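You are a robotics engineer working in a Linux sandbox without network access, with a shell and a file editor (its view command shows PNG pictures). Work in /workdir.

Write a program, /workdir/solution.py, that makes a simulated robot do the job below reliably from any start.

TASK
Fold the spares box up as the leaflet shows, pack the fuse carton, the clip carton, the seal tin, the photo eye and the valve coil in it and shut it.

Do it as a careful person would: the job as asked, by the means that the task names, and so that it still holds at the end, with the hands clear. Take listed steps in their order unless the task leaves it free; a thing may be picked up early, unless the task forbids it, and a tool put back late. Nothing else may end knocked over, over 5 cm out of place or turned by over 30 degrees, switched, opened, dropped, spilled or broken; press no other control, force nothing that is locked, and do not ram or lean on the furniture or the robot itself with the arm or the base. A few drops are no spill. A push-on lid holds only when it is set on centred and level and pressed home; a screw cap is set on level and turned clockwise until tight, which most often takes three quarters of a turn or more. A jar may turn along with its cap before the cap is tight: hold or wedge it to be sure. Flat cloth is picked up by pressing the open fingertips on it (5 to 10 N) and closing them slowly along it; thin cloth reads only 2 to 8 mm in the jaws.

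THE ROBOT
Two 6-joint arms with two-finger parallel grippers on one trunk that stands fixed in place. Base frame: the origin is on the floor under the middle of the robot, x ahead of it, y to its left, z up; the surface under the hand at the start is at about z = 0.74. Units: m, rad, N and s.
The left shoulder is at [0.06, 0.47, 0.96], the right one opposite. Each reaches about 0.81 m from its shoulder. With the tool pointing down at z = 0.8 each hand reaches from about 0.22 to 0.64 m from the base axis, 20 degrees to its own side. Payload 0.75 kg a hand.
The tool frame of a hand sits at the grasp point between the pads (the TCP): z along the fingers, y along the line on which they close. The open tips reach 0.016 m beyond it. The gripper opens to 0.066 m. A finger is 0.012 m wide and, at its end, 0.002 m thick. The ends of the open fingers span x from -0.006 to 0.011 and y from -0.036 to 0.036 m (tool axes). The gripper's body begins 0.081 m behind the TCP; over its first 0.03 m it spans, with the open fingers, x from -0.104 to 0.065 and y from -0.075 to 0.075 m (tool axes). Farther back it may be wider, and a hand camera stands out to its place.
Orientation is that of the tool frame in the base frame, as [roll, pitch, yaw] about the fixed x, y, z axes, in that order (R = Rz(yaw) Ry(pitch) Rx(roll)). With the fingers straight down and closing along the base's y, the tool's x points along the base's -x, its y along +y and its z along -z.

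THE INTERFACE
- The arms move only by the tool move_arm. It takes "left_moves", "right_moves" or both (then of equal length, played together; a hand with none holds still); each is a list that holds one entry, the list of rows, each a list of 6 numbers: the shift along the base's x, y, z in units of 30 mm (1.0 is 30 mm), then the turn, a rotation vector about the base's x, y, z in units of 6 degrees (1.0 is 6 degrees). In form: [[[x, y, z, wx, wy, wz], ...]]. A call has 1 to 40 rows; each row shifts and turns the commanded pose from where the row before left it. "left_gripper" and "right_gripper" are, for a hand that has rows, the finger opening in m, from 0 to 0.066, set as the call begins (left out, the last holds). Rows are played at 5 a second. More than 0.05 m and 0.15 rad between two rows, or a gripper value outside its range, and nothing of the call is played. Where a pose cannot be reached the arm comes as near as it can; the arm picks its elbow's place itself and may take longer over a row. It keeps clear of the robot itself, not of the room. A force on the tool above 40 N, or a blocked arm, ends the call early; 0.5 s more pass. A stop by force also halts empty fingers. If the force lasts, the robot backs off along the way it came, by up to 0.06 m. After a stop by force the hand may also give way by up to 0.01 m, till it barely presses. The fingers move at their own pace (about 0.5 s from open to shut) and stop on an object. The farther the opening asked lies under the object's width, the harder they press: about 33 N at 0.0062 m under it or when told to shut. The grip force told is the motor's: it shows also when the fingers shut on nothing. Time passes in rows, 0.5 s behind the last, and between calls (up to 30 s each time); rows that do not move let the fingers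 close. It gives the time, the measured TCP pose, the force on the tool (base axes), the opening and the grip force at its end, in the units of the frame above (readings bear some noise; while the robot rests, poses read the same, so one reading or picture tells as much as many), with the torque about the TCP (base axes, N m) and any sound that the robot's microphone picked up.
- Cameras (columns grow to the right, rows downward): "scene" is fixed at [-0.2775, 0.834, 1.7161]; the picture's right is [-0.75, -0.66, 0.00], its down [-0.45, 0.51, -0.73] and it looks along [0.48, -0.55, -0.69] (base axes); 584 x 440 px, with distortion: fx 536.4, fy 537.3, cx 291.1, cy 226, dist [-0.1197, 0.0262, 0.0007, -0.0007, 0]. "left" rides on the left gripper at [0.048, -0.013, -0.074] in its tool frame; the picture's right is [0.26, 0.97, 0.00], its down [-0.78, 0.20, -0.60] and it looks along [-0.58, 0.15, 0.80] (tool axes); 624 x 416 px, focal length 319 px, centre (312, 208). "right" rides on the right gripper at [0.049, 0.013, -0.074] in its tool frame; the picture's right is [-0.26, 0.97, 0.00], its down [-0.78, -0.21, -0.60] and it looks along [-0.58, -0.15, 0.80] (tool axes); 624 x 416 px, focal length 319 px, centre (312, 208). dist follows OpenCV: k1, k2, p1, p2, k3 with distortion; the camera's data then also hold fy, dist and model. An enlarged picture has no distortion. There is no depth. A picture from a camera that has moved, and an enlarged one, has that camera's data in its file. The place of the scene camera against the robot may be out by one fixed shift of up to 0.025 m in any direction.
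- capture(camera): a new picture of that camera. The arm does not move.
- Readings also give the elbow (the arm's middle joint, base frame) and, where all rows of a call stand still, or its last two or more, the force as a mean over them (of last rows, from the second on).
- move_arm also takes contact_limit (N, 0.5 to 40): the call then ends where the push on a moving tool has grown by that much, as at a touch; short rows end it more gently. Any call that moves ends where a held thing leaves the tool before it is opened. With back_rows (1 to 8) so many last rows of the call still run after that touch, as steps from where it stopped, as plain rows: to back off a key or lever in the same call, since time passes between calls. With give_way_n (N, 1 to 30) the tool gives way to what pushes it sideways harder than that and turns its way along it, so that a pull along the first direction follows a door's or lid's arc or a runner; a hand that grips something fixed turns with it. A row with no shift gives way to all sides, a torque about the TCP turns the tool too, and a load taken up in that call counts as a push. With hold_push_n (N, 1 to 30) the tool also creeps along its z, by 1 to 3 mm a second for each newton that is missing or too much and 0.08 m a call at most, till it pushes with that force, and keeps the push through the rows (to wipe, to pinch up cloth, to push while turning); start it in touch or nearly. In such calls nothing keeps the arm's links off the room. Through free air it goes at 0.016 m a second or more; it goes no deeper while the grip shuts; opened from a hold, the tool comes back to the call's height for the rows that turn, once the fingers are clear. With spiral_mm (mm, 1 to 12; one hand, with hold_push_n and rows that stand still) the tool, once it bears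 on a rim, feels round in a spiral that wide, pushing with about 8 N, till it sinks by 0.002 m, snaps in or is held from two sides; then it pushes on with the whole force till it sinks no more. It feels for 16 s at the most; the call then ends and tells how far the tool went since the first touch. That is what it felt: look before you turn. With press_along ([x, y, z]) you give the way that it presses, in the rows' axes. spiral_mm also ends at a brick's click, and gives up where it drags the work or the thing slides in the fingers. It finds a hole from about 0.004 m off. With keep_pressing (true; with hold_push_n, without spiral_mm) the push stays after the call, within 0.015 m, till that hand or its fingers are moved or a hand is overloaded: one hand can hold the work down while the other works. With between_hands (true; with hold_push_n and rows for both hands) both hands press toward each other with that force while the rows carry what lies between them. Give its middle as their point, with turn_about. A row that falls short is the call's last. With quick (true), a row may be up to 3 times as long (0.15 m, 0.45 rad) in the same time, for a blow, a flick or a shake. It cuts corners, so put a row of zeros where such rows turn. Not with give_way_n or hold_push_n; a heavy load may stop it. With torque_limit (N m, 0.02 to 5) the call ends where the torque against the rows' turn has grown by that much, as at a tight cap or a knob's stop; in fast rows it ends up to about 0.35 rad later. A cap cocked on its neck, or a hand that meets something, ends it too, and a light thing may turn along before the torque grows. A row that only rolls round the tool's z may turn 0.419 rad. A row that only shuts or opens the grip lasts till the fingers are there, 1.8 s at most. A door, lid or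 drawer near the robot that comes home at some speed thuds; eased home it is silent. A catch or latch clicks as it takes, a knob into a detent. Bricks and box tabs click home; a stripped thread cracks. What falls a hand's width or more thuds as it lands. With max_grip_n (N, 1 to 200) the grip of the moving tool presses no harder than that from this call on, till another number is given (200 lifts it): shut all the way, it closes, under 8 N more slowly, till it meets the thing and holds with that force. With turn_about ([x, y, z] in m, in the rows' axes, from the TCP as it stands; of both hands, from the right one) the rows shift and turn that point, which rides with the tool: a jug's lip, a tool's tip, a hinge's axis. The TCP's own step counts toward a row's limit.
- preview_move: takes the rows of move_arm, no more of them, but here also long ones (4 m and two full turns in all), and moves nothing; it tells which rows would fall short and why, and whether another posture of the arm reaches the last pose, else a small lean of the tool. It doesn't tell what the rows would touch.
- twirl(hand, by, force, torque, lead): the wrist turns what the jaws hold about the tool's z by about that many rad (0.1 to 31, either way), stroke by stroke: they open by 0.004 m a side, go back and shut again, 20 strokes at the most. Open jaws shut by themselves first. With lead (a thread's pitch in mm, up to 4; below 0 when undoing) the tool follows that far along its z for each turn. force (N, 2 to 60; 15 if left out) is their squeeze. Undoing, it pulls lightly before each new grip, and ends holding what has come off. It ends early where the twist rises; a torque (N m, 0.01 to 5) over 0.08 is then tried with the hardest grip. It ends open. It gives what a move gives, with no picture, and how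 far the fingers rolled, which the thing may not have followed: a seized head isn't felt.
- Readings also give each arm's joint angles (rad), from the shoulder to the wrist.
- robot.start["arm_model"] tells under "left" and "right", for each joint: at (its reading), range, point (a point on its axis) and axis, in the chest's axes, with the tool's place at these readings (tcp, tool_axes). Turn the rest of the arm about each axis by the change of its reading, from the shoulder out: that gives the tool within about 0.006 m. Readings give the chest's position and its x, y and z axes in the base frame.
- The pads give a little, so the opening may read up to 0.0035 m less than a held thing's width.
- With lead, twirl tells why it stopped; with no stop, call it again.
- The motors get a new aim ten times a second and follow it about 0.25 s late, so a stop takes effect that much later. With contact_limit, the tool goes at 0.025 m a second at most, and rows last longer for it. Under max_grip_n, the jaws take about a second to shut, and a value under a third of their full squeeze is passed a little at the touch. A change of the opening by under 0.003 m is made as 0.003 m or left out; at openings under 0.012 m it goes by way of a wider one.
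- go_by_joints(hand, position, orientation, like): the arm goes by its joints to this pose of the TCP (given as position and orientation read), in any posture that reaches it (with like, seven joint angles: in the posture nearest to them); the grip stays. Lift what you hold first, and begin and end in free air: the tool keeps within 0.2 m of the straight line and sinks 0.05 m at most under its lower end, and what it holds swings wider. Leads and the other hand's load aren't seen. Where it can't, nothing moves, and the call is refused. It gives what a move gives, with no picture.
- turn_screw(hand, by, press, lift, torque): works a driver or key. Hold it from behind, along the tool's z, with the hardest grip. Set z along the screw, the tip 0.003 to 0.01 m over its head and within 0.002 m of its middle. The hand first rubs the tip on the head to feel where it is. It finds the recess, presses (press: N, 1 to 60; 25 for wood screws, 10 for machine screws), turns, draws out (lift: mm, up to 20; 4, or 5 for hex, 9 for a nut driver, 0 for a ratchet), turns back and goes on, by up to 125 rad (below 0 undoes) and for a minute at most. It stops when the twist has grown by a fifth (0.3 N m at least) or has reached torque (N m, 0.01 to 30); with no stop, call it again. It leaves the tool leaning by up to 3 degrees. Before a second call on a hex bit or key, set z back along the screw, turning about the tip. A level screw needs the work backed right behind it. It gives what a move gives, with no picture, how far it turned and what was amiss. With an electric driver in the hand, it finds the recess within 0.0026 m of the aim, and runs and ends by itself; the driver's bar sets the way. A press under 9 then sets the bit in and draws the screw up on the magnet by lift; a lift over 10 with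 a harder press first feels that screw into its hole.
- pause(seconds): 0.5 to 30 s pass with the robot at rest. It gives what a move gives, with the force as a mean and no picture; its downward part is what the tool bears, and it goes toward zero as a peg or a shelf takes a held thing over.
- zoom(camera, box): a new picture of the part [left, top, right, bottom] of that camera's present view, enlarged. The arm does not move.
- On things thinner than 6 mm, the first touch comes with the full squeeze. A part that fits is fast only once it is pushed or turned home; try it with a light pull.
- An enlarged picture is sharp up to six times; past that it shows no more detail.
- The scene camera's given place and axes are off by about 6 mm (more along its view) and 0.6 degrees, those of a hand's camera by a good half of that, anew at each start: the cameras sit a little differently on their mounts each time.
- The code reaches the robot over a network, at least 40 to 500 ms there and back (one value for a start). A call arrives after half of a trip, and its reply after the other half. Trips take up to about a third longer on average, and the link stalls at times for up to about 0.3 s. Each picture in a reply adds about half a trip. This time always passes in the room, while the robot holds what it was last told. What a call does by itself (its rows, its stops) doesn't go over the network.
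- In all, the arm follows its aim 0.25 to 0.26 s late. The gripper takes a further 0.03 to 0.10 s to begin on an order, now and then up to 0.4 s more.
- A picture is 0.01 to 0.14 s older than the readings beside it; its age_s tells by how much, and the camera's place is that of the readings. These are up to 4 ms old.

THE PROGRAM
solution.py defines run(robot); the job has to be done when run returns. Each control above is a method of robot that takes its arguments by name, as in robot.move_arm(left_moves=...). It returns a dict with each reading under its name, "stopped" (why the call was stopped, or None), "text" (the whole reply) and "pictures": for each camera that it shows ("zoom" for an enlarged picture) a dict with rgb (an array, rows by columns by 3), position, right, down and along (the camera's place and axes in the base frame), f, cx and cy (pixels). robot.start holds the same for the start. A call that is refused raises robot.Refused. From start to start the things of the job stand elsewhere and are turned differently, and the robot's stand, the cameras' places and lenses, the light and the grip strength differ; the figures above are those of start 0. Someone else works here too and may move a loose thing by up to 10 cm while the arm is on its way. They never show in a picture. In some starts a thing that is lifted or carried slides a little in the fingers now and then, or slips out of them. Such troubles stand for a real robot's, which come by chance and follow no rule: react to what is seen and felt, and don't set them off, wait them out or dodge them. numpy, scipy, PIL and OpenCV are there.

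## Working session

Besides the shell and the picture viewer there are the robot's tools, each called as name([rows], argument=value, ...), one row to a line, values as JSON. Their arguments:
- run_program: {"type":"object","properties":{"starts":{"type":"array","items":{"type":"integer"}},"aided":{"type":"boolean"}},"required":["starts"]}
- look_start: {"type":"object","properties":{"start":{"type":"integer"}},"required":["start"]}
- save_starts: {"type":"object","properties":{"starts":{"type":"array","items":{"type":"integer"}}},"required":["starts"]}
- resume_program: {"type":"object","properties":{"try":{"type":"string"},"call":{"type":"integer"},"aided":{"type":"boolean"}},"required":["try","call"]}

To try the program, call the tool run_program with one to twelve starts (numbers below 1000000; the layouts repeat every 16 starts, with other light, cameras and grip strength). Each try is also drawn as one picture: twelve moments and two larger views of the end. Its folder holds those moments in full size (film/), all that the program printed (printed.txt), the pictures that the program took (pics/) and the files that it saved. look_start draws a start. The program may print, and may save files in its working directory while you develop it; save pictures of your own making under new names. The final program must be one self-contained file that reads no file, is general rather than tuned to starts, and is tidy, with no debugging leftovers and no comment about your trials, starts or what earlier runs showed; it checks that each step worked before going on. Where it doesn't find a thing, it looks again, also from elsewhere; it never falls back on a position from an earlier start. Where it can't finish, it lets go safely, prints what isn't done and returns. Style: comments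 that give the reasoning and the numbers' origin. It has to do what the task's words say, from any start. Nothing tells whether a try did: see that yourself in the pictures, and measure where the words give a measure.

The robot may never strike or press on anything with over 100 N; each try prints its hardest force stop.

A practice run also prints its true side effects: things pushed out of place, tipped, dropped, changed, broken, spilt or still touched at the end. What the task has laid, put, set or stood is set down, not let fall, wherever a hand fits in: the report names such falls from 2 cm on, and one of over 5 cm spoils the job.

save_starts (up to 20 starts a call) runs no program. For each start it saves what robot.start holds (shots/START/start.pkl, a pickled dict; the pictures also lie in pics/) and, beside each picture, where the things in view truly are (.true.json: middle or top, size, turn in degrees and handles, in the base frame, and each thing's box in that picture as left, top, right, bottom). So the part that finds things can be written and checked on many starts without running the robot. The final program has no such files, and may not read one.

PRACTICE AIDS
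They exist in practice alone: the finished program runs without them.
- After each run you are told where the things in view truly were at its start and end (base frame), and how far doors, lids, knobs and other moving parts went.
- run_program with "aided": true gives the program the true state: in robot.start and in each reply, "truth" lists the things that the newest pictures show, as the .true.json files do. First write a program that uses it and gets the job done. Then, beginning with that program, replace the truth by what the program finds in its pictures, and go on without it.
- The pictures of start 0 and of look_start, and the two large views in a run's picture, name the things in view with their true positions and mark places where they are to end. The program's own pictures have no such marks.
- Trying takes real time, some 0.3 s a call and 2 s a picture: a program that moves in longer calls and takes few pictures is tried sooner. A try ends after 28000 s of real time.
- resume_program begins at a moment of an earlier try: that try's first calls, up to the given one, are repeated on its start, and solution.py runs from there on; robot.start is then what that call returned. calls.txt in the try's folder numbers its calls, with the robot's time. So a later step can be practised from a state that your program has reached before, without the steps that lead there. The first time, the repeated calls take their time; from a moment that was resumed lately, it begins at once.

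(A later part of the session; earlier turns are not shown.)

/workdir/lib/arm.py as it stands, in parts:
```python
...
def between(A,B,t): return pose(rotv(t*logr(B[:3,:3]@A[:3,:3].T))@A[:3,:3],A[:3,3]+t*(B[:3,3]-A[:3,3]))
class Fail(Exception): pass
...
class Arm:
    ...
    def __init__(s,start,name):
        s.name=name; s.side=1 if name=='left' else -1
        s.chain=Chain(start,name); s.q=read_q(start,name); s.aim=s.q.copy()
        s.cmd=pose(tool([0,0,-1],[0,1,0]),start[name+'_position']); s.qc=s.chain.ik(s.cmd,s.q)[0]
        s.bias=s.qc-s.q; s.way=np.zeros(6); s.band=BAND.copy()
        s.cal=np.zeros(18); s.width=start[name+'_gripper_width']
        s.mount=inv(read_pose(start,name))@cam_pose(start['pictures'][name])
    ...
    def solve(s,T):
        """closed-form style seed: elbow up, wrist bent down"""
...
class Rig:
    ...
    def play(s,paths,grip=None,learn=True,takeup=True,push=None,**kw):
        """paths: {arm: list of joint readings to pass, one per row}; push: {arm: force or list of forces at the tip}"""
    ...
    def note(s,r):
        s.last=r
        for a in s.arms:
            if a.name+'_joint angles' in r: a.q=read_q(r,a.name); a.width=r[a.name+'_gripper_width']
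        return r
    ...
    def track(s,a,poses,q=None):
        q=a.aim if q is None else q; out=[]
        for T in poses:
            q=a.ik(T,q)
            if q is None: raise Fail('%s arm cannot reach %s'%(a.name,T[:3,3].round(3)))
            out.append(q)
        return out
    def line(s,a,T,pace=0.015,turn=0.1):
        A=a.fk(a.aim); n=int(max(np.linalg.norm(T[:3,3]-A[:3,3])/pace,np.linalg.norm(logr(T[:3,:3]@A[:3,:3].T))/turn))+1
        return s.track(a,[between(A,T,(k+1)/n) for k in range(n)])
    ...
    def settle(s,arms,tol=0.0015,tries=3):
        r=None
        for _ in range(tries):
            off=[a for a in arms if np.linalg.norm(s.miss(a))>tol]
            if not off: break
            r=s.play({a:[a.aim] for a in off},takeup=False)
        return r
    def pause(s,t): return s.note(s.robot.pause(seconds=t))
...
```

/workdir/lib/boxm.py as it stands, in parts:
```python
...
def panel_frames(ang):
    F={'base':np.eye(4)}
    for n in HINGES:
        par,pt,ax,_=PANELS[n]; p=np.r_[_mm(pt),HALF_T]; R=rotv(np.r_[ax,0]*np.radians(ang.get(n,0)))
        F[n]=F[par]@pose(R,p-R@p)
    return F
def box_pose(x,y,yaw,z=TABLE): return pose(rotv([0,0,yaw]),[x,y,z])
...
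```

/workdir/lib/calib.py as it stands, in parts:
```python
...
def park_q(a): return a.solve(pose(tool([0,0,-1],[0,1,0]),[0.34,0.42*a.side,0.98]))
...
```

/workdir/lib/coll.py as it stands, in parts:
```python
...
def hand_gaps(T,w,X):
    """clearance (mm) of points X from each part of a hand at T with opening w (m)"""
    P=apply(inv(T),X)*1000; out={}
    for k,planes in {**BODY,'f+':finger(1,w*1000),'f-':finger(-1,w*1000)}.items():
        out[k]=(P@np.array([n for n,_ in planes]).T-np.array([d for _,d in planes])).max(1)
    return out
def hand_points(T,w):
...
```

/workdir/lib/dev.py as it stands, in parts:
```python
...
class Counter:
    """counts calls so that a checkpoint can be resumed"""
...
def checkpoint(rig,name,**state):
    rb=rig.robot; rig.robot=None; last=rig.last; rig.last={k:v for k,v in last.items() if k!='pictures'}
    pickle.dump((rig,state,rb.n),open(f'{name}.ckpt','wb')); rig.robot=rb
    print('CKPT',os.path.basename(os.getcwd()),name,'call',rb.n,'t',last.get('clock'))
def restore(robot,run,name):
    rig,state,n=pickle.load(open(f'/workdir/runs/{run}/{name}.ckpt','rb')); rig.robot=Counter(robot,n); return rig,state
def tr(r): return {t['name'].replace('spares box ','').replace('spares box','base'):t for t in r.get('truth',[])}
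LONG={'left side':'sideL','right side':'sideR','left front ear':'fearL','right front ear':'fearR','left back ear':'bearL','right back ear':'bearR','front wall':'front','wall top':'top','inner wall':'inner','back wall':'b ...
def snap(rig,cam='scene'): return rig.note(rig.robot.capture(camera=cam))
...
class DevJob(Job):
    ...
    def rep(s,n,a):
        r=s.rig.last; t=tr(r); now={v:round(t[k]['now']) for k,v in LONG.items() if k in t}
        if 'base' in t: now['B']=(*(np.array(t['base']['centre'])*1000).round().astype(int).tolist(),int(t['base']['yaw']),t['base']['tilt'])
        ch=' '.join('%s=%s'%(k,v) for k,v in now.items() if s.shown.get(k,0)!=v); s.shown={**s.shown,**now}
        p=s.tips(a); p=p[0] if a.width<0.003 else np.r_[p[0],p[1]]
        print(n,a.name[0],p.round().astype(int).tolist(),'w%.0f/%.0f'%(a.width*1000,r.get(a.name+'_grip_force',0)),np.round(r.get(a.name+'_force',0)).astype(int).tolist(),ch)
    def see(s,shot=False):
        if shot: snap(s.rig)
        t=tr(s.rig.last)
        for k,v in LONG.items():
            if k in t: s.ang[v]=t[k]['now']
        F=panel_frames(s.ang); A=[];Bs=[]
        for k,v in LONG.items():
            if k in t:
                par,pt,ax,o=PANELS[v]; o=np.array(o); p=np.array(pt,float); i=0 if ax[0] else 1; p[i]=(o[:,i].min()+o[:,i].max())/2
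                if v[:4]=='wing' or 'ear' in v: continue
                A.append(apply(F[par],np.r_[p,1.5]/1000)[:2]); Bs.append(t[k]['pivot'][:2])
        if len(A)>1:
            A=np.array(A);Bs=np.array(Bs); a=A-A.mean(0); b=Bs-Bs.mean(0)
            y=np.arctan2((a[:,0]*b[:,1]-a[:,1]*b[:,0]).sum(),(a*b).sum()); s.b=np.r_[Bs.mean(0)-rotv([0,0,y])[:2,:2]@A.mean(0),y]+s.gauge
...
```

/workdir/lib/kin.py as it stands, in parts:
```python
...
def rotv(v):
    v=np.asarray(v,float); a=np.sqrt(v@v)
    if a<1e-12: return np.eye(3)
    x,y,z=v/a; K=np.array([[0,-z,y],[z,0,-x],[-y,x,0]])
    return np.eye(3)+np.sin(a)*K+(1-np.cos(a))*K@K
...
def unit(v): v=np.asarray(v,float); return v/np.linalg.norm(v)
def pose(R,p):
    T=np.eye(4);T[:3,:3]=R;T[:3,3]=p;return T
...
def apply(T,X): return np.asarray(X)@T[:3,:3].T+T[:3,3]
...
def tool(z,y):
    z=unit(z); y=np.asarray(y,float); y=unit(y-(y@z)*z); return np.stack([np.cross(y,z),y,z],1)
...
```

```bash
cd /workdir; cat > lib/job.py <<'E'
from lib.calib import *
from lib.coll import *
UP=np.array([0,0,1.]); OPEN=0.066
def V(*v): return np.array(v,float)
def sind(a): return np.sin(np.radians(a))
def cosd(a): return np.cos(np.radians(a))
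def lifted(T,h): return pose(T[:3,:3],T[:3,3]+[0,0,h])
def shifted(T,d): return pose(T[:3,:3],T[:3,3]+d)
def backed(T,d): return pose(T[:3,:3],T[:3,3]-d*T[:3,2])
def posture(a,T):
    """wrist's distance from the shoulder, its bend and the forearm's roll (degrees)"""
    d=T[:3,3]-0.2*T[:3,2]-a.chain.pt[1]; r=np.linalg.norm(d); u=d/r; n=unit(UP-u*u[2])
    k=min(1,(r*r+0.3**2-0.306**2)/(0.6*r)); f=u*k-n*np.sqrt(1-k*k); down=-n*k-u*np.sqrt(1-k*k); z=T[:3,2]
    return r,np.degrees(np.arccos(f@z)),np.degrees(np.arctan2(np.cross(down,f)@z,down@z))
def ease(a,T):
    r,bend,roll=posture(a,T); return min((0.585-r)*1000,bend-14,(85-abs(roll))/2)
def gap(T,w,X): return min(g.min() for g in hand_gaps(T,w,X).values())
class Job:
    def __init__(s,rig,b):
        s.rig=rig; s.b=np.array(b); s.ang={n:0.0 for n in HINGES}; s.m=1 if np.cos(b[2])>0 else -1
        s.lidarm,s.frontarm=(rig.L,rig.R)[::s.m]; s.holding={}
    @property
    def B(s): return box_pose(*s.b)
    def other(s,a): return s.rig.L if a is s.rig.R else s.rig.R
    def own(s,a): return V(0,1 if a is s.lidarm else -1,0)
    def lr(s,n,u): return n+('L' if u*s.m<0 else 'R')
    def vec(s,v): return s.B[:3,:3]@(np.array(v,float)*[s.m,1,1])
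    def pt(s,p): return s.B[:3,3]+s.vec(p)/1000
    def local(s,P): return apply(inv(s.B),P)*[s.m,1,1]*1000
    def hand(s,tip,z,c,w=0.0,cam=None):
        """tool pose with one fingertip at tip (mm); the other finger lies w along c"""
        c=unit(s.vec(c)); z=s.vec(z); z=unit(z-(z@c)*c); x=np.cross(c,z)
        sg=1 if x@(s.vec(cam) if cam is not None else -z*[1,1,0])>0 else -1
        R=np.stack([sg*x,sg*c,z],1); corner=TIP+[0.005*np.clip(-R[2,0]*8,-1,1),0,0]
        return pose(R,s.pt(tip)+c*w/2-R@corner)
    def leaning(s,a,tip,z,c,w,cam,along,least=0,reach=0.565):
        """the same, leant toward `along` about the closing line as far as the arm's reach asks"""
        f=lambda l:s.hand(tip,unit(z)*cosd(l)-along*sind(l),c,w,cam)
        ls=np.arange(least,46,5); r=np.array([posture(a,f(l))[0] for l in ls])
        return f(np.interp(-reach,-r,ls))
    def tips(s,a):
        T=a.fk(); return [s.local(apply(T,TIP+[0.005*np.clip(-T[2,0]*8,-1,1),sg*a.width/2,0])).round(1) for sg in (1,-1)]
    def cloud(s,ang=None,skip=()):
        F=panel_frames({**s.ang,**(ang or {})}); return np.vstack([apply(s.B@F[n],X) for n,X in FILL.items() if n not in skip])
    def away(s,a,T,high,back):
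        return shifted(T,V(0,a.side*back*np.clip((0.25-a.side*T[1,3])/0.15,0,1),max(0,high-T[2,3])))
    def leave(s,a,high=0.86,back=0.08):
        A=a.fk(a.aim); up=s.away(a,A,high,0); out=s.away(a,A,high,back); s.holding.pop(a,None)
        n=int((up[2,3]-A[2,3])/0.03)+1
        return s.rig.track(a,[between(A,up,(k+1)/n) for k in range(n)]+[between(up,out,t) for t in (0.5,1)])
    def enter(s,a,T,high=0.86,back=0.08):
        q=a.solve(T)
        if q is None: raise Fail('%s arm cannot reach %s'%(a.name,T[:3,3].round(3)))
        up=s.away(a,T,high,0); out=s.away(a,T,high,back); n=int((up[2,3]-T[2,3])/0.025)+1
        return s.rig.track(a,[between(T,up,(k/n)**1.5) for k in range(n+1)]+[between(up,out,t) for t in (0.5,1)],q)[::-1]
    def travel(s,a,T,w=None,high=0.86):
        """to T by way of a height that clears the box, and from the arm's own side"""
        up=s.leave(a,high); down=s.enter(a,T,high); k=int(np.abs(down[0]-up[-1]).max()/0.14)+1
        path=[up[-1]+(down[0]-up[-1])*(i+1)/k for i in range(k)]+down[1:]
        if w is not None and abs(w-a.width)>0.003: s.rig.play({a:up},takeup=False)
        else: path=up+path
        return s.rig.play({a:path},None if w is None else {a:w},takeup=False)
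    def park(s,a): s.travel(a,a.fk(park_q(a)))
    def clear(s,a): s.rig.play({a:s.leave(a,back=0.12)},takeup=False)
    def holder_pose(s,a,spots,others,panel='base',sweeps=()):
        """where and how a hand best presses a panel down while the other hand goes through the poses `others`"""
        X=np.vstack([hand_points(T,w) for T,w in others]+[s.cloud(g,[panel]) for g in [{},*sweeps]]); X=X[X[:,2]>TABLE+0.008]; best=(-99,None)
        for p in spots:
            P=s.pt([*p,3]); az=np.arctan2(*(P-a.chain.pt[1])[1::-1]); near=X[np.linalg.norm(X-P,axis=1)<0.3][::2]
            for tilt in (8,16,24,32,40,48):
                for da in (0,-0.5,0.5):
                    h=V(np.cos(az+da),np.sin(az+da),0); z=h*sind(tilt)-UP*cosd(tilt)
                    for roll in (0,-1,1,-2,2):
                        R=tool(z,np.cross(UP,h))@rotv([0,0,roll]); T=pose(R,P-R@TIP); e=ease(a,T)-abs(roll)*0.5
                        if e>best[0]:
                            H=hand_points(T,0); e=min(e,(H[H[:,2].argsort(),2][12]-TABLE)*1000,gap(T,0,near)-5)
                            if e>best[0]: best=(e,T)
        print('  holder margin %.0f'%best[0],s.local(apply(best[1],TIP)).round(),np.round(posture(a,best[1]),2))
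        return best[1]
    def hold(s,a,T,force=16):
        s.travel(a,lifted(T,0.012),0.0); s.rig.settle([a],0.003); a.touch=TIP
        s.rig.play({a:s.rig.line(a,lifted(T,0.001),0.005)+[a.ik(lifted(T,0.001))]},push={a:[[0,0,0],[0,0,-force/2],[0,0,-force]]}); s.holding[a]=T; s.rep('hold',a)
    def slide(s,a,x,y):
        """the holding hand takes the box along"""
        T=a.fk(a.aim); d=V(x-s.b[0],y-s.b[1],0); F=V(0,0,-12)+4*unit(d); T0=a.fk()
        s.rig.play({a:s.rig.line(a,shifted(T,d),0.012)},push={a:F}); s.rig.play({a:[a.aim]},push={a:V(0,0,-12)}); s.b[:2]+=(a.fk()-T0)[:2,3]; s.rep('slid',a)
    def pinch(s,a,edge,out,along,w=OPEN,gap=4,turn=34,cam=None):
        """lift the flat panel whose free edge passes through edge"""
        rig=s.rig; o=V(*out,0); d=V(*along,0); e=V(*edge,0); cam=d if cam is None else cam
        T=lambda phi,inner,w:s.leaning(a,inner,o*sind(phi)-UP*cosd(phi),o*cosd(phi)+UP*sind(phi),w,cam,d)
        flat=-np.degrees(0.003/w)-0.2; P=e+o*(gap-w*1000)+UP*3.5
        s.travel(a,T(flat,P+UP*8,w),w); rig.settle([a],0.001)
        F={a:[0,0,-14]}; a.touch=TIP
        rig.play({a:rig.line(a,T(flat,P,w),0.004)+[a.ik(T(flat,P,w))]},push={a:[[0,0,0],[0,0,-5],[0,0,-10],[0,0,-14]]}); s.rep('down',a)
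        rig.play({a:[a.aim]},{a:w-0.022},push=F,takeup=False,max_grip_n=10); s.rep('grip',a)
        g=a.width; P=P+o*(w-g)*500; a.touch=apply(inv(a.fk(a.aim)),s.pt(P))
        rig.play({a:rig.track(a,[T(p,P,g-0.004*p/40) for p in np.linspace(4,turn,5)])},push=F); s.rep('turn',a)
        caught=a.width>w-0.019
        rig.play({a:rig.track(a,[T(turn,P+UP*h,g) for h in (1,3)])},learn=False,takeup=False); s.rep('ease',a)
        rig.play({a:rig.track(a,[T(p,P+UP*h,w) for p,h in ((turn,6),(turn,8),(turn*0.7,10),(turn*0.4,12),(0,14))])},{a:w},max_grip_n=200); s.rep('open',a)
        return caught
    def sweep_pose(s,a,hinge,out,along,length,th,off=0,tilt=8,cam=None):
        o=V(*out,0); d=V(*along,0); r=o*cosd(th)+UP*sind(th); n=UP*cosd(th)-o*sind(th); e=V(*hinge,1.5)+r*length-1.5*n
        tip=e+12*(-o*sind(tilt+6)-UP*cosd(tilt+6) if th<90-tilt-6 else -r); tip[2]=max(tip[2],2.5)
        return s.leaning(a,tip+o*off,-o*sind(tilt)-UP*cosd(tilt),-o*cosd(tilt)+UP*sind(tilt),OPEN,d if cam is None else cam,d,5)
    def fold(s,a,name,hinge,out,along,length,end,spots,panel='base',force=4,wait=6,cam=None):
        """pinch a flat panel up and fold it over to the angle end"""
        rig=s.rig; o=V(*out,0); b=s.other(a)
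        for _ in range(2):
            if s.ang[name]<12: s.pinch(a,V(*hinge)+V(*out)*length,out,along,cam=cam); s.see()
        if s.ang[name]<12: raise Fail('no lift')
        T=lambda th,off=0:s.sweep_pose(a,hinge,out,along,length,th,off,cam=cam); start=s.ang[name]
        rig.go({a:T(start,4)},tol=0.002); s.rep('under',a)
        s.hold(b,s.holder_pose(b,spots,[(T(t),OPEN) for t in np.linspace(start,end,4)],panel,[{name:end},{name:90}]))
        f=lambda th:s.vec(force*(UP*cosd(th)-o*sind(th))-3*o*max(0,1-th/50))
        ths=np.linspace(start,end,int((end-start)/8)+2); a.touch=apply(inv(T(90)),s.pt(V(*hinge,length-12)))
        rig.play({a:rig.track(a,[T(t) for t in ths])},push={a:[f(t) for t in ths]}); s.rep('over',a)
        rig.pause(wait); s.rep('held',a)
        rig.play({a:rig.track(a,[T(t) for t in np.linspace(end,end*0.45,7)])},learn=False); s.rep('eased',a); s.see()
    def side(s,u):
        s.fold(s.frontarm,s.lr('side',u),(96.4*u,-55),(u,0),(0,-1),53.6,133,[(x*u,68) for x in (-70,-35,0,30)]); s.clear(s.lidarm)
    def ear_pose(s,a,u,v,th,off,w=OPEN,rho=42):
        side=s.ang[s.lr('side',u)]; o=V(u,0,0); d=V(0,v,0); up=o*cosd(side)+UP*sind(side); inn=UP*cosd(side)-o*sind(side)
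        r=d*cosd(th)+inn*sind(th); nn=inn*cosd(th)-d*sind(th)
        return s.leaning(a,V(96.4*u,78.2*v,1.5)+up*33+r*rho-nn*off,-UP,o,w,d,d,5)
    def ears(s,v,to=150):
        rig=s.rig; a=s.lidarm if v>0 else s.frontarm; b=s.other(a)
        s.clear(a); s.hold(b,s.holder_pose(b,[(x,y*v) for x in (-30,0,30) for y in (-65,-45,-25)],[(s.ear_pose(a,u,v,t,2),OPEN) for u in (-1,1) for t in (90,150)]))
        for u in (-1,1):
            n=s.lr('bear' if v>0 else 'fear',u); T=lambda *p:s.ear_pose(a,u,v,*p)
            off=lambda th:np.interp(th,[0,45,90,135],[12,10,3,2]); a0=s.ang[n]
            s.travel(a,T(a0,off(a0)+10),OPEN); rig.settle([a],0.003); s.rep('ear',a)
            rig.play({a:rig.track(a,[T(t,off(t)) for t in np.arange(a0,141,10)])}); rig.settle([a],0.003,2); s.rep('round',a)
            w=(3+3+42*sind(to))/1000
            rig.play({a:rig.line(a,T(to,2,w),0.01)},{a:w}); s.rep('pinch',a)
            rig.pause(6); s.rep('held',a)
            rig.play({a:rig.line(a,lifted(a.fk(a.aim),0.04),0.015)},{a:0.05}); s.rep('off',a); s.see()
E
cat > solution.py <<'E'
import sys; sys.path.insert(0,'/workdir')
from lib.dev import *
def run(robot):
    rig,st=restore(robot,'007_start2','cal'); j=DevJob(rig,st['b']); snap(rig); j.see()
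    R=j.frontarm; j.hold(R,j.holder_pose(R,[(0,-30)],[(j.lidarm.fk(),0)])); j.slide(R,0.37,-0.03); j.see(); j.ck('placed')
    j.side(-1); j.side(1); j.clear(R); j.see(True); j.ck('sides')
    j.ears(-1); j.clear(R); j.see(True);  j.ck('fears')
E
```

```text
(no output)
```

resume_program(try="007_start2", call=51, aided=true)

```text
start 2: the program crashed; ended at 106 s after 1 calls; force stops 0; side effects: none; picture: runs/020_start2/film.png
truly, at the start (base frame, m): spares box middle [0.397, -0.009, 0.741], turned 2.0 degrees; fuse carton middle [0.383, -0.287, 0.75], turned -97.0 degrees; spares box inside top [0.397, -0.008, 0.743], turned 2.0 degrees; clip carton middle [0.562, 0.375, 0.75], turned 79.0 degrees; seal tin middle [0.538, -0.311, 0.749], turned -177.0 degrees; photo eye middle [0.584, -0.224, 0.75], turned 178.0 degrees; valve coil middle [0.451, 0.382, 0.751], turned 46.0 degrees; spares box left front ear middle [0.279, -0.122, 0.741], turned to -0.0 degrees (shut 90.0, open 0.0); spares box wall top middle [0.403, -0.147, 0.741], turned to -0.0 degrees (shut 90.0, open 0.0); spares box front wall middle [0.402, -0.117, 0.741], turned to -0.0 degrees (shut 90.0, open 0.0); spares box inner wall middle [0.404, -0.177, 0.741], turned to -0.0 degrees (shut 90.0, open 0.0); spares box left back ear middle [0.27, 0.093, 0.741], turned to 0.0 degrees (shut 90.0, open 0.0); spares box left side middle [0.274, -0.014, 0.741], turned to 0.0 degrees (shut 90.0, open 0.0); spares box back wall middle [0.393, 0.099, 0.741], turned to -0.0 degrees (shut 90.0, open 0.0); spares box left lid wing middle [0.276, 0.2, 0.741], turned to 0.0 degrees (shut 90.0, open 0.0); spares box lid middle [0.388, 0.202, 0.741], turned to 0.0 degrees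 (shut 90.0, open 0.0)
truly, at the end (base frame, m): spares box middle [0.397, -0.009, 0.741], turned 2.0 degrees; fuse carton middle [0.383, -0.287, 0.75], turned -97.0 degrees; spares box inside top [0.397, -0.008, 0.743], turned 2.0 degrees; clip carton middle [0.562, 0.375, 0.75], turned 79.0 degrees; seal tin middle [0.538, -0.311, 0.749], turned -177.0 degrees; photo eye middle [0.584, -0.224, 0.75], turned 178.0 degrees; valve coil middle [0.451, 0.382, 0.751], turned 46.0 degrees; spares box lid flap middle [0.384, 0.3, 0.741], turned to 0.0 degrees (shut 90.0, open 0.0); spares box lid middle [0.388, 0.202, 0.741], turned to 0.0 degrees (shut 90.0, open 0.0); spares box left lid wing middle [0.276, 0.2, 0.741], turned to 0.0 degrees (shut 90.0, open 0.0); spares box inner wall middle [0.404, -0.177, 0.741], turned to -0.0 degrees (shut 90.0, open 0.0); spares box right lid wing middle [0.5, 0.21, 0.741], turned to 0.0 degrees (shut 90.0, open 0.0); spares box wall top middle [0.403, -0.147, 0.741], turned to -0.0 degrees (shut 90.0, open 0.0); spares box left front ear middle [0.279, -0.122, 0.741], turned to -0.0 degrees (shut 90.0, open 0.0); spares box front wall middle [0.402, -0.117, 0.741], turned to -0.0 degrees (shut 90.0, open 0.0); spares box back wall middle [0.393, 0.099, 0.741], turned to -0.0 degrees (shut 90.0, open 0.0)
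truly, parts that move: spares box left front ear turns from 90 (shut) to 0 (open) degrees: -0 at the start, -0 to -0 on the way, -0 at the end; spares box wall top turns from 90 (shut) to 0 (open) degrees: -0 at the start, -0 to -0 on the way, -0 at the end; spares box front wall turns from 90 (shut) to 0 (open) degrees: -0 at the start, -0 to -0 on the way, -0 at the end; spares box inner wall turns from 90 (shut) to 0 (open) degrees: -0 at the start, -0 to -0 on the way, -0 at the end; spares box left back ear turns from 90 (shut) to 0 (open) degrees: 0 at the start, 0 to 0 on the way, 0 at the end; spares box left side turns from 90 (shut) to 0 (open) degrees: 0 at the start, 0 to 0 on the way, 0 at the end; spares box back wall turns from 90 (shut) to 0 (open) degrees: -0 at the start, -0 to -0 on the way, -0 at the end; spares box left lid wing turns from 90 (shut) to 0 (open) degrees: 0 at the start, 0 to 0 on the way, 0 at the end
Traceback (most recent call last):
  File "solution.py", line 5, in run
    R=j.frontarm; j.hold(R,j.holder_pose(R,[(0,-30)],[(j.lidarm.fk(),0)])); j.slide(R,0.37,-0.03); j.see(); j.ck('placed')
                           ~~~~~~~~~~~~~^^^^^^^^^^^^^^^^^^^^^^^^^^^^^^^^^
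  File "/workdir/lib/job.py", line 76, in holder_pose
    H=hand_points(T,0); e=min(e,(H[H[:,2].argsort(),2][12]-TABLE)*1000,gap(T,0,near)-5)
                                                                       ~~~^^^^^^^^^^
  File "/workdir/lib/job.py", line 17, in gap
    def gap(T,w,X): return min(g.min() for g in hand_gaps(T,w,X).values())
                           ~~~^^^^^^^^^^^^^^^^^^^^^^^^^^^^^^^^^^^^^^^^^^^^
  File "/workdir/lib/job.py", line 17, in <genexpr>
    def gap(T,w,X): return min(g.min() for g in hand_gaps(T,w,X).values())
                               ~~~~~^^
ValueError: zero-size array to reduction operation minimum which has no identity
```

```bash
cd /workdir; python - <<'E'
s=open('lib/job.py').read()
s=s.replace("min(g.min() for g in hand_gaps(T,w,X).values())","min(g.min(initial=99) for g in hand_gaps(T,w,X).values())")
s=s.replace("(H[H[:,2].argsort(),2][12]-TABLE)*1000","(H[:256,2].min()-TABLE)*1000")
s=s.replace("cam=cam); s.see()","cam=cam); s.see({name:16})").replace("s.rep('eased',a); s.see()","s.rep('eased',a); s.see({name:end*0.59})").replace("s.rep('off',a); s.see()","s.rep('off',a); s.see({n:to*0.59})")
open('lib/job.py','w').write(s)
s=open('lib/dev.py').read()
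s=s.replace("    def see(s,shot=False):\n","    def see(s,expect={},shot=False):\n        s.ang.update(expect)\n")
s=s.replace("rig.robot=Counter(robot,n); return rig,state","rig.robot=Counter(robot,n)\n    if hasattr(robot,'adopt'): robot.adopt(rig)\n    return rig,state")
s=s.replace("pickle.dump((rig,state,rb.n),open(f'{name}.ckpt','wb'))","pickle.dump((rig,state,rb.n),open(f'{name}.ckpt','wb'))")
s+='''def resume(robot,run,name):
    rig,st=restore(robot,run,name); return st['job'],rig
'''
open('lib/dev.py','w').write(s)
s=open('solution.py').read().replace("see(True)","see(shot=True)")
open('solution.py','w').write(s)
E
cat > dev/fake.py <<'E'
"""kinematic dry run of solution.py: python dev/fake.py [start]"""
import sys,os,runpy,time; sys.path.insert(0,'/workdir'); S=sys.argv[1] if len(sys.argv)>1 else '2'
os.makedirs('/tmp/fake_start'+S,exist_ok=True); os.chdir('/tmp/fake_start'+S)
from lib.dev import *
class Fake:
    Refused=ValueError
    def __init__(s): s.start=pickle.load(open(f'/workdir/shots/{S}/start.pkl','rb')); s.t=0; s.n=0
    def adopt(s,rig): s.rig=rig; rig.last={k:v for k,v in rig.last.items() if k!='truth'}; s.w={a.name:a.width for a in rig.arms}
    def reply(s):
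        r={'stopped':None,'clock':round(s.t,1),'pictures':s.start['pictures']}; s.n+=1
        for a in s.rig.arms:
            r[a.name+'_joint angles']=np.insert(a.aim,2,0); r[a.name+'_gripper_width']=s.w[a.name]
        return r
    def move_arm(s,**k):
        for a in s.rig.arms:
            if a.name+'_gripper' in k: s.w[a.name]=k[a.name+'_gripper']+(0.012 if k.get('max_grip_n',200)<20 else 0)
            if a.name+'_moves' in k:
                n=len(k[a.name+'_moves'][0]); r,b,ro=posture(a,a.fk(a.aim))
                if b<16 or r>0.585 or abs(a.aim[3])>1.4 or abs(a.aim[5])>2.9: print('  !! posture',a.name,np.round([r,b,ro],2),a.aim.round(2))
        L,R=s.rig.arms; g=gap(L.fk(L.aim),s.w['left'],hand_points(R.fk(R.aim),s.w['right']))
        if g<5: print('  !! hands %.0f'%g)
        s.t+=0.2*n+0.6; return s.reply()
    def pause(s,seconds): s.t+=seconds; return s.reply()
    def capture(s,**k): return s.reply()
    zoom=capture
t=time.time(); f=Fake(); runpy.run_path('/workdir/solution.py')['run'](f); print('sim %.0f s, %d calls, cpu %.1f s'%(f.t,f.n,time.time()-t))
E
python dev/fake.py
```

```text
  holder margin 39 [  0. -30.   3.] [ 0.53 52.94  5.01]
hold r [-5, -32, 3] w0/0 0 
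slid r [-5, -32, 3] w0/0 0 
CKPT fake_start2 placed call 56 t 9.0
down r [-154, -55, 0, -88, -55, 4] w66/0 0 
grip r [-149, -55, 0, -93, -55, 3] w56/0 0 
turn r [-138, -55, 34, -92, -55, 2] w56/0 0 
ease r [-139, -55, 38, -93, -55, 6] w56/0 0 
open r [-159, -55, 18, -93, -55, 18] w66/0 0 
under r [-149, -55, 3, -84, -55, 12] w66/0 0 
  holder margin 35 [70. 68.  3.] [ 0.55 56.74  4.84]
hold l [72, 69, 4] w0/0 0 
over r [-69, -55, 33, -4, -55, 42] w66/0 0 
held r [-69, -55, 33, -4, -55, 42] w66/0 0 
eased r [-122, -55, 36, -56, -55, 45] w66/0 0 
down r [88, -55, 4, 154, -55, 0] w66/0 0 
grip r [93, -55, 3, 149, -55, 0] w56/0 0 
turn r [92, -55, 2, 138, -55, 34] w56/0 0 
ease r [93, -55, 6, 139, -55, 38] w56/0 0 
open r [93, -55, 18, 159, -55, 18] w66/0 0 
under r [84, -55, 12, 149, -55, 3] w66/0 0 
  holder margin 27 [-35.  68.   3.] [ 0.48 43.64 -0.07]
hold l [-37, 68, 4] w0/0 0 
over r [4, -55, 42, 69, -55, 33] w66/0 0 
held r [4, -55, 42, 69, -55, 33] w66/0 0 
eased r [56, -55, 45, 122, -55, 36] w66/0 0 
CKPT fake_start2 sides call 86 t 88.8
  holder margin 23 [30. 65.  3.] [  0.5   40.38 -12.93]
hold l [30, 70, 4] w0/0 0 
ear r [-191, -120, 29, -125, -120, 29] w66/0 0 
round r [-141, -47, 40, -75, -47, 40] w66/0 0 
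pinch r [-108, -43, 38, -81, -43, 38] w27/0 0 
held r [-108, -43, 38, -81, -43, 38] w27/0 0 
  !! hands 1
off r [-119, -43, 78, -69, -43, 78] w50/0 0 
ear r [125, -120, 29, 191, -120, 29] w66/0 0 
round r [75, -47, 40, 141, -47, 40] w66/0 0 
pinch r [81, -43, 38, 108, -43, 38] w27/0 0 
held r [81, -43, 38, 108, -43, 38] w27/0 0 
off r [69, -43, 78, 119, -43, 78] w50/0 0 
CKPT fake_start2 fears call 103 t 135.6
sim 136 s, 52 calls, cpu 1.0 s
```

```bash
cd /workdir; python - <<'E'
s=open('lib/job.py').read()
s=s.replace("[(x*u,68) for x in (-70,-35,0,30)]","[(x*u,y) for x in (-10,15,40) for y in (45,62)]")
s=s.replace("T=pose(R,P-R@TIP);","T=pose(R,P-R@lowest(R));")
s=s.replace("corner=TIP+[0.005*np.clip(-R[2,0]*8,-1,1),0,0]\n        return pose(R,s.pt(tip)+c*w/2-R@corner)","\n        return pose(R,s.pt(tip)+c*w/2-R@lowest(R))").replace("],1); \n","],1)\n")
s=s.replace("def posture(","def lowest(R): return TIP+[0.005*np.clip(-R[2,0]*8,-1,1),0,0]\ndef posture(")
s=s.replace("[(s.ear_pose(a,u,v,t,2),OPEN) for u in (-1,1) for t in (90,150)]","[(lifted(s.ear_pose(a,u,v,t,2,w),h),w) for u in (-1,1) for t,w,h in ((90,OPEN,0),(150,0.03,0),(150,0.03,0.04))]")
open('lib/job.py','w').write(s)
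E
python dev/fake.py | grep -E '!!|margin|Err'
```

```text
  holder margin 40 [  5. -28.   4.] [ 0.53 53.83  4.91]
  holder margin 17 [14. 60.  4.] [ 0.5  40.78 13.07]
  holder margin 18 [-14.  59.   4.] [ 0.48 37.7  13.47]
  holder margin 20 [ 4. 63.  4.] [ 0.48 38.41 13.66]
```

resume_program(try="007_start2", call=51, aided=true)

```text
start 2: the program crashed; ended at 106 s after 0 calls; force stops 0; side effects: none; picture: runs/021_start2/film.png
truly, at the start (base frame, m): spares box middle [0.397, -0.009, 0.741], turned 2.0 degrees; fuse carton middle [0.383, -0.287, 0.75], turned -97.0 degrees; spares box inside top [0.397, -0.008, 0.743], turned 2.0 degrees; clip carton middle [0.562, 0.375, 0.75], turned 79.0 degrees; seal tin middle [0.538, -0.311, 0.749], turned -177.0 degrees; photo eye middle [0.584, -0.224, 0.75], turned 178.0 degrees; valve coil middle [0.451, 0.382, 0.751], turned 46.0 degrees; spares box left front ear middle [0.279, -0.122, 0.741], turned to -0.0 degrees (shut 90.0, open 0.0); spares box wall top middle [0.403, -0.147, 0.741], turned to -0.0 degrees (shut 90.0, open 0.0); spares box front wall middle [0.402, -0.117, 0.741], turned to -0.0 degrees (shut 90.0, open 0.0); spares box inner wall middle [0.404, -0.177, 0.741], turned to -0.0 degrees (shut 90.0, open 0.0); spares box left back ear middle [0.27, 0.093, 0.741], turned to 0.0 degrees (shut 90.0, open 0.0); spares box left side middle [0.274, -0.014, 0.741], turned to 0.0 degrees (shut 90.0, open 0.0); spares box back wall middle [0.393, 0.099, 0.741], turned to -0.0 degrees (shut 90.0, open 0.0); spares box left lid wing middle [0.276, 0.2, 0.741], turned to 0.0 degrees (shut 90.0, open 0.0); spares box lid middle [0.388, 0.202, 0.741], turned to 0.0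 degrees (shut 90.0, open 0.0)
truly, at the end (base frame, m): spares box middle [0.397, -0.009, 0.741], turned 2.0 degrees; fuse carton middle [0.383, -0.287, 0.75], turned -97.0 degrees; spares box inside top [0.397, -0.008, 0.743], turned 2.0 degrees; clip carton middle [0.562, 0.375, 0.75], turned 79.0 degrees; seal tin middle [0.538, -0.311, 0.749], turned -177.0 degrees; photo eye middle [0.584, -0.224, 0.75], turned 178.0 degrees; valve coil middle [0.451, 0.382, 0.751], turned 46.0 degrees; spares box lid flap middle [0.384, 0.3, 0.741], turned to 0.0 degrees (shut 90.0, open 0.0); spares box lid middle [0.388, 0.202, 0.741], turned to 0.0 degrees (shut 90.0, open 0.0); spares box left lid wing middle [0.276, 0.2, 0.741], turned to 0.0 degrees (shut 90.0, open 0.0); spares box inner wall middle [0.404, -0.177, 0.741], turned to -0.0 degrees (shut 90.0, open 0.0); spares box right lid wing middle [0.5, 0.21, 0.741], turned to 0.0 degrees (shut 90.0, open 0.0); spares box wall top middle [0.403, -0.147, 0.741], turned to -0.0 degrees (shut 90.0, open 0.0); spares box left front ear middle [0.279, -0.122, 0.741], turned to -0.0 degrees (shut 90.0, open 0.0); spares box front wall middle [0.402, -0.117, 0.741], turned to -0.0 degrees (shut 90.0, open 0.0); spares box back wall middle [0.393, 0.099, 0.741], turned to -0.0 degrees (shut 90.0, open 0.0)
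truly, parts that move: spares box left front ear turns from 90 (shut) to 0 (open) degrees: -0 at the start, -0 to -0 on the way, -0 at the end; spares box wall top turns from 90 (shut) to 0 (open) degrees: -0 at the start, -0 to -0 on the way, -0 at the end; spares box front wall turns from 90 (shut) to 0 (open) degrees: -0 at the start, -0 to -0 on the way, -0 at the end; spares box inner wall turns from 90 (shut) to 0 (open) degrees: -0 at the start, -0 to -0 on the way, -0 at the end; spares box left back ear turns from 90 (shut) to 0 (open) degrees: 0 at the start, 0 to 0 on the way, 0 at the end; spares box left side turns from 90 (shut) to 0 (open) degrees: 0 at the start, 0 to 0 on the way, 0 at the end; spares box back wall turns from 90 (shut) to 0 (open) degrees: -0 at the start, -0 to -0 on the way, -0 at the end; spares box left lid wing turns from 90 (shut) to 0 (open) degrees: 0 at the start, 0 to 0 on the way, 0 at the end
Traceback (most recent call last):
  File "solution.py", line 4, in run
    rig,st=restore(robot,'007_start2','cal'); j=DevJob(rig,st['b']); snap(rig); j.see()
           ~~~~~~~^^^^^^^^^^^^^^^^^^^^^^^^^^
  File "/workdir/lib/dev.py", line 17, in restore
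    if hasattr(robot,'adopt'): robot.adopt(rig)
                               ~~~~~~~~~~~^^^^^
TypeError: Robot.__getattr__.<locals>.call() takes 0 positional arguments but 1 was given
```

```bash
cd /workdir; sed -i "s/if hasattr(robot,'adopt')/if type(robot).__name__=='Fake'/" lib/dev.py; python dev/fake.py | tail -1
```

```text
sim 126 s, 50 calls, cpu 1.3 s
```

resume_program(try="007_start2", call=51, aided=true)

```text
start 2: the program crashed; ended at 144 s after 26 calls; force stops 0; side effects: none; picture: runs/022_start2/film.png
truly, at the start (base frame, m): spares box middle [0.397, -0.009, 0.741], turned 2.0 degrees; fuse carton middle [0.383, -0.287, 0.75], turned -97.0 degrees; spares box inside top [0.397, -0.008, 0.743], turned 2.0 degrees; clip carton middle [0.562, 0.375, 0.75], turned 79.0 degrees; seal tin middle [0.538, -0.311, 0.749], turned -177.0 degrees; photo eye middle [0.584, -0.224, 0.75], turned 178.0 degrees; valve coil middle [0.451, 0.382, 0.751], turned 46.0 degrees; spares box left front ear middle [0.279, -0.122, 0.741], turned to -0.0 degrees (shut 90.0, open 0.0); spares box wall top middle [0.403, -0.147, 0.741], turned to -0.0 degrees (shut 90.0, open 0.0); spares box front wall middle [0.402, -0.117, 0.741], turned to -0.0 degrees (shut 90.0, open 0.0); spares box inner wall middle [0.404, -0.177, 0.741], turned to -0.0 degrees (shut 90.0, open 0.0); spares box left back ear middle [0.27, 0.093, 0.741], turned to 0.0 degrees (shut 90.0, open 0.0); spares box left side middle [0.274, -0.014, 0.741], turned to 0.0 degrees (shut 90.0, open 0.0); spares box back wall middle [0.393, 0.099, 0.741], turned to -0.0 degrees (shut 90.0, open 0.0); spares box left lid wing middle [0.276, 0.2, 0.741], turned to 0.0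 degrees (shut 90.0, open 0.0); spares box lid middle [0.388, 0.202, 0.741], turned to 0.0 degrees (shut 90.0, open 0.0)
truly, at the end (base frame, m): spares box middle [0.372, -0.031, 0.742], turned 0.0 degrees; fuse carton middle [0.383, -0.287, 0.75], turned -97.0 degrees; spares box inside top [0.372, -0.029, 0.743], turned 0.0 degrees; clip carton middle [0.562, 0.375, 0.75], turned 79.0 degrees; seal tin middle [0.538, -0.311, 0.749], turned -177.0 degrees; photo eye middle [0.584, -0.224, 0.75], turned 178.0 degrees; valve coil middle [0.451, 0.382, 0.751], turned 46.0 degrees; spares box left side middle [0.249, -0.031, 0.742], turned to 0.0 degrees (shut 90.0, open 0.0); spares box left front ear middle [0.249, -0.139, 0.742], turned to 0.0 degrees (shut 90.0, open 0.0); spares box front wall middle [0.372, -0.139, 0.742], turned to 0.0 degrees (shut 90.0, open 0.0); spares box left back ear middle [0.249, 0.077, 0.742], turned to 0.0 degrees (shut 90.0, open 0.0); spares box wall top middle [0.372, -0.169, 0.742], turned to 0.0 degrees (shut 90.0, open 0.0); spares box inner wall middle [0.372, -0.198, 0.742], turned to 0.0 degrees (shut 90.0, open 0.0); spares box back wall middle [0.372, 0.078, 0.742], turned to -0.0 degrees (shut 90.0, open 0.0); spares box right side middle [0.495, -0.03, 0.742], turned to 0.0 degrees (shut 90.0, open 0.0); spares box left lid wing middle [0.259, 0.184, 0.742], turned to 0.0 degrees (shut 90.0, open 0.0)
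truly, parts that move: spares box left front ear turns from 90 (shut) to 0 (open) degrees: -0 at the start, -0 to -0 on the way, 0 at the end; spares box wall top turns from 90 (shut) to 0 (open) degrees: -0 at the start, -0 to -0 on the way, 0 at the end; spares box front wall turns from 90 (shut) to 0 (open) degrees: -0 at the start, -0 to -0 on the way, 0 at the end; spares box inner wall turns from 90 (shut) to 0 (open) degrees: -0 at the start, -0 to -0 on the way, 0 at the end; spares box left back ear turns from 90 (shut) to 0 (open) degrees: 0 at the start, 0 to 0 on the way, 0 at the end; spares box left side turns from 90 (shut) to 0 (open) degrees: 0 at the start, 0 to 0 on the way, 0 at the end; spares box back wall turns from 90 (shut) to 0 (open) degrees: -0 at the start, -0 to -0 on the way, -0 at the end; spares box left lid wing turns from 90 (shut) to 0 (open) degrees: 0 at the start, 0 to 0 on the way, 0 at the end
  holder margin 40 [  5. -28.   4.] [ 0.53 53.79  4.92]
hold r [-3, -33, 3] w0/25 [0, 2, 23] B=(397, -9, 741, 2, 0)
slid r [-3, -33, 3] w0/26 [1, 2, 7] B=(372, -31, 741, 0, 0)
CKPT 022_start2 placed call 58 t 116.3
down r [-152, -53, 10, -86, -54, 13] w66/0 [0, 1, 1] B=(372, -31, 742, 0, 0)
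grip r [-148, -53, 10, -90, -54, 13] w57/0 [0, -1, 3] 
turn r [-128, -50, 39, -91, -52, 15] w45/0 [-4, -6, 1] 
ease r [-132, -46, 50, -94, -48, 25] w45/0 [0, 0, -5] 
open r [-151, -43, 38, -85, -43, 39] w66/0 [2, 5, -3] 
down r [-154, -54, 9, -88, -54, 12] w66/0 [-2, -4, 2] 
grip r [-149, -54, 8, -92, -54, 11] w57/0 [-2, -4, 1] 
turn r [-133, -44, 39, -96, -47, 15] w45/0 [-5, -5, 2] 
ease r [-135, -39, 49, -98, -42, 24] w45/0 [2, 1, -4] 
open r [-154, -38, 37, -88, -37, 38] w66/0 [3, 7, -3] 
Traceback (most recent call last):
  File "solution.py", line 6, in run
    j.side(-1); j.side(1); j.clear(R); j.see(shot=True); j.ck('sides')
    ~~~~~~^^^^
  File "/workdir/lib/job.py", line 122, in side
    s.fold(s.frontarm,s.lr('side',u),(96.4*u,-55),(u,0),(0,-1),53.6,133,[(x*u,y) for x in (-10,15,40) for y in (45,62)]); s.clear(s.lidarm)
    ~~~~~~^^^^^^^^^^^^^^^^^^^^^^^^^^^^^^^^^^^^^^^^^^^^^^^^^^^^^^^^^^^^^^^^^^^^^^^^^^^^^^^^^^^^^^^^^^^^^^^^^^^^^^^^^^^^^^
  File "/workdir/lib/job.py", line 112, in fold
    if s.ang[name]<12: raise Fail('no lift')
                       ^^^^^^^^^^^^^^^^^^^^^
lib.arm.Fail: no lift
```

```bash
cd /workdir
python - <<'E'
s=open('lib/job.py').read()
s=s.replace("    def pinch(s,","""    def place(s,p,x,y,a=None,spots=((0,0),)):
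        \"\"\"bring the box's point p to (x, y); y counts toward the lid\"\"\"
        d=V(x,y*s.m)-s.pt([*p,0])[:2]
        if np.abs(d).max()<0.008: return
        if not s.holding:
            s.clear(s.other(a)); s.hold(a,s.holder_pose(a,spots,[(s.other(a).fk(),OPEN)]))
        s.slide(next(iter(s.holding)),*(s.b[:2]+d)); s.see()
    def pinch(s,""")
s=s.replace("""        s.fold(s.frontarm,s.lr('side',u)""","""        s.place((150*u,-55),0.25 if u<0 else 0.51,-0.09,s.lidarm,[(0,50)]); s.clear(s.lidarm)
        s.fold(s.frontarm,s.lr('side',u)""").replace("for y in (45,62)]); s.clear(s.lidarm)","for y in (45,62)]); s.clear(s.frontarm)")
s=s.replace("""        s.clear(a); s.hold(b,s.holder_pose(b,[(x,y*v)""","""        s.place((0,78*v),0.37,0.078*v,b,[(0,-40*v)]); s.clear(a); s.hold(b,s.holder_pose(b,[(x,y*v)""")
s=s.replace("""            s.travel(a,T(a0,off(a0)+10),OPEN); rig.settle([a],0.003); s.rep('ear',a)
            rig.play({a:rig.track(a,[T(t,off(t)) for t in np.arange(a0,141,10)])}); rig.settle([a],0.003,2); s.rep('round',a)
""","""            s.travel(a,T(a0,off(a0)+10,0.02),0.02); rig.settle([a],0.003); s.rep('ear',a)
            rig.play({a:rig.track(a,[T(t,off(t),0.02) for t in np.linspace(a0,60,7)])}); s.rep('half',a)
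            rig.play({a:rig.track(a,[T(t,off(t)) for t in np.arange(60,141,10)])},{a:OPEN}); rig.settle([a],0.003,2); s.rep('round',a)
""")
s=s.replace("def clear(s,a): s.rig.play({a:s.leave(a,back=0.12)},takeup=False)","""def clear(s,a):
        if a.fk(a.aim)[2,3]<0.855: s.rig.play({a:s.leave(a,back=0.12)},takeup=False)""")
open('lib/job.py','w').write(s)
E
cat > solution.py <<'E'
import sys; sys.path.insert(0,'/workdir')
from lib.dev import *
def run(robot):
    rig,st=restore(robot,'007_start2','cal'); j=DevJob(rig,st['b']); snap(rig); j.see(); R=j.frontarm
    j.side(-1); j.ck('side1'); j.side(1); j.see(shot=True); j.ck('sides')
    j.ears(-1); j.clear(R); j.see(shot=True);  j.ck('fears')
E
python dev/fake.py | grep -E '!!|margin|Err|sim'
```

```text
  holder margin 38 [ 1. 45.  4.] [ 0.52 52.35  5.01]
  holder margin 18 [15. 60.  4.] [ 0.51 43.46 12.36]
  holder margin 18 [-14.  59.   4.] [ 0.48 38.11 13.34]
  holder margin 23 [-2. 64.  3.] [ 0.48 44.87  5.74]
sim 136 s, 57 calls, cpu 1.3 s
```

resume_program(try="007_start2", call=51, aided=true)

```text
start 2: the program crashed; ended at 198 s after 45 calls; force stops 0; side effects: none; picture: runs/023_start2/film.png
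truly, at the start (base frame, m): spares box middle [0.397, -0.009, 0.741], turned 2.0 degrees; fuse carton middle [0.383, -0.287, 0.75], turned -97.0 degrees; spares box inside top [0.397, -0.008, 0.743], turned 2.0 degrees; clip carton middle [0.562, 0.375, 0.75], turned 79.0 degrees; seal tin middle [0.538, -0.311, 0.749], turned -177.0 degrees; photo eye middle [0.584, -0.224, 0.75], turned 178.0 degrees; valve coil middle [0.451, 0.382, 0.751], turned 46.0 degrees; spares box left front ear middle [0.279, -0.122, 0.741], turned to -0.0 degrees (shut 90.0, open 0.0); spares box wall top middle [0.403, -0.147, 0.741], turned to -0.0 degrees (shut 90.0, open 0.0); spares box front wall middle [0.402, -0.117, 0.741], turned to -0.0 degrees (shut 90.0, open 0.0); spares box inner wall middle [0.404, -0.177, 0.741], turned to -0.0 degrees (shut 90.0, open 0.0); spares box left back ear middle [0.27, 0.093, 0.741], turned to 0.0 degrees (shut 90.0, open 0.0); spares box left side middle [0.274, -0.014, 0.741], turned to 0.0 degrees (shut 90.0, open 0.0); spares box back wall middle [0.393, 0.099, 0.741], turned to -0.0 degrees (shut 90.0, open 0.0); spares box left lid wing middle [0.276, 0.2, 0.741], turned to 0.0 degrees (shut 90.0, open 0.0); spares box lid middle [0.388, 0.202, 0.741], turned to 0.0 degrees (shut 90.0, open 0.0)
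truly, at the end (base frame, m): spares box middle [0.358, -0.046, 0.742], turned 3.0 degrees; fuse carton middle [0.383, -0.287, 0.75], turned -97.0 degrees; spares box inside top [0.358, -0.044, 0.743], turned 3.0 degrees; clip carton middle [0.562, 0.375, 0.75], turned 79.0 degrees; seal tin middle [0.538, -0.311, 0.749], turned -177.0 degrees; valve coil middle [0.451, 0.382, 0.751], turned 46.0 degrees; spares box right side middle [0.481, -0.04, 0.742], turned to 0.6 degrees (shut 90.0, open 0.0); spares box right front ear middle [0.486, -0.147, 0.742], turned to 0.0 degrees (shut 90.0, open 0.0); spares box lid middle [0.347, 0.165, 0.741], turned to -0.0 degrees (shut 90.0, open 0.0); spares box front wall middle [0.363, -0.154, 0.742], turned to 0.0 degrees (shut 90.0, open 0.0); spares box back wall middle [0.353, 0.062, 0.742], turned to 0.0 degrees (shut 90.0, open 0.0); spares box right back ear middle [0.475, 0.067, 0.742], turned to 0.0 degrees (shut 90.0, open 0.0); spares box right lid wing middle [0.46, 0.174, 0.742], turned to 0.0 degrees (shut 90.0, open 0.0); spares box wall top middle [0.365, -0.184, 0.742], turned to -0.0 degrees (shut 90.0, open 0.0); spares box lid flap middle [0.342, 0.263, 0.741], turned to 0.0 degrees (shut 90.0, open 0.0); spares box inner wall middle [0.366, -0.213, 0.742], turned to -0.0 degrees (shut 90.0, open 0.0)
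truly, parts that move: spares box left front ear turns from 90 (shut) to 0 (open) degrees: -0 at the start, -0 to -0 on the way, -0 at the end; spares box wall top turns from 90 (shut) to 0 (open) degrees: -0 at the start, -0 to -0 on the way, -0 at the end; spares box front wall turns from 90 (shut) to 0 (open) degrees: -0 at the start, -0 to -0 on the way, 0 at the end; spares box inner wall turns from 90 (shut) to 0 (open) degrees: -0 at the start, -0 to -0 on the way, -0 at the end; spares box left back ear turns from 90 (shut) to 0 (open) degrees: 0 at the start, 0 to 0 on the way, -0 at the end; spares box left side turns from 90 (shut) to 0 (open) degrees: 0 at the start, 0 to 134 on the way, 77.9 at the end; spares box back wall turns from 90 (shut) to 0 (open) degrees: -0 at the start, -0 to -0 on the way, 0 at the end; spares box left lid wing turns from 90 (shut) to 0 (open) degrees: 0 at the start, 0 to 0 on the way, 0 at the end
0/26 [-2, 4, 14] B=(397, -27, 741, 2, 0)
down r [-155, -54, 0, -90, -55, 3] w66/0 [-4, -5, 18] B=(397, -26, 742, 2, 0)
grip r [-151, -54, 0, -90, -55, 3] w61/9 [-2, -2, 18] B=(396, -26, 742, 2, 0)
turn r [-138, -56, 35, -92, -56, 4] w56/4 [-2, -3, 17] sideL=40 B=(396, -26, 741, 2, 0)
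ease r [-137, -56, 34, -100, -57, 8] w45/0 [3, 4, -3] sideL=15 B=(396, -27, 742, 2, 0)
open r [-158, -54, 18, -92, -54, 17] w66/0 [4, 5, -4] B=(398, -26, 742, 2, 0)
under r [-150, -55, 3, -84, -55, 12] w66/0 [4, 6, -3] 
  holder margin 11 [14. 60.  4.] [ 0.46 25.77 45.75]
hold l [9, 64, 4] w0/25 [-7, 7, 23] B=(398, -27, 741, 2, 0)
over r [-66, -56, 34, -1, -57, 43] w66/0 [-6, -4, 5] sideL=132 B=(401, -28, 741, 3, 0)
held r [-64, -56, 32, 1, -57, 42] w66/0 [-5, -3, 3] sideL=134 B=(402, -28, 741, 3, 0)
eased r [-122, -55, 34, -57, -55, 44] w66/0 [4, 6, -3] sideL=78
CKPT 023_start2 side1 call 76 t 161.1
slid l [8, 66, 5] w0/25 [2, -3, 7] B=(360, -44, 741, 4, 0)
down r [89, -56, 3, 154, -57, 0] w65/0 [-8, -4, 13] B=(360, -43, 742, 4, 0)
grip r [95, -57, 3, 151, -57, 0] w57/9 [-1, 0, 18] B=(362, -44, 742, 5, 0)
turn r [93, -54, 5, 130, -55, 29] w44/0 [6, 7, 5] sideR=1 B=(359, -45, 742, 3, 0)
ease r [96, -53, 12, 134, -53, 37] w44/0 [1, 0, -4] 
open r [95, -57, 20, 161, -57, 20] w66/0 [-7, -7, 1] 
down r [88, -56, 3, 152, -56, 0] w65/0 [-1, -1, 21] 
grip r [92, -55, 3, 150, -55, 1] w59/8 [-3, -4, 18] B=(361, -45, 742, 4, 0)
turn r [90, -53, 4, 126, -53, 27] w42/0 [6, 7, 5] B=(359, -46, 742, 3, 0)
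ease r [94, -53, 10, 131, -53, 34] w44/0 [0, 0, -4] B=(358, -46, 742, 3, 0)
open r [94, -56, 17, 159, -57, 18] w66/0 [-7, -6, 2] 
Traceback (most recent call last):
  File "solution.py", line 5, in run
    j.side(-1); j.ck('side1'); j.side(1); j.see(shot=True); j.ck('sides')
                               ~~~~~~^^^
  File "/workdir/lib/job.py", line 131, in side
    s.fold(s.frontarm,s.lr('side',u),(96.4*u,-55),(u,0),(0,-1),53.6,133,[(x*u,y) for x in (-10,15,40) for y in (45,62)]); s.clear(s.frontarm)
    ~~~~~~^^^^^^^^^^^^^^^^^^^^^^^^^^^^^^^^^^^^^^^^^^^^^^^^^^^^^^^^^^^^^^^^^^^^^^^^^^^^^^^^^^^^^^^^^^^^^^^^^^^^^^^^^^^^^^
  File "/workdir/lib/job.py", line 120, in fold
    if s.ang[name]<12: raise Fail('no lift')
                       ^^^^^^^^^^^^^^^^^^^^^
lib.arm.Fail: no lift
```

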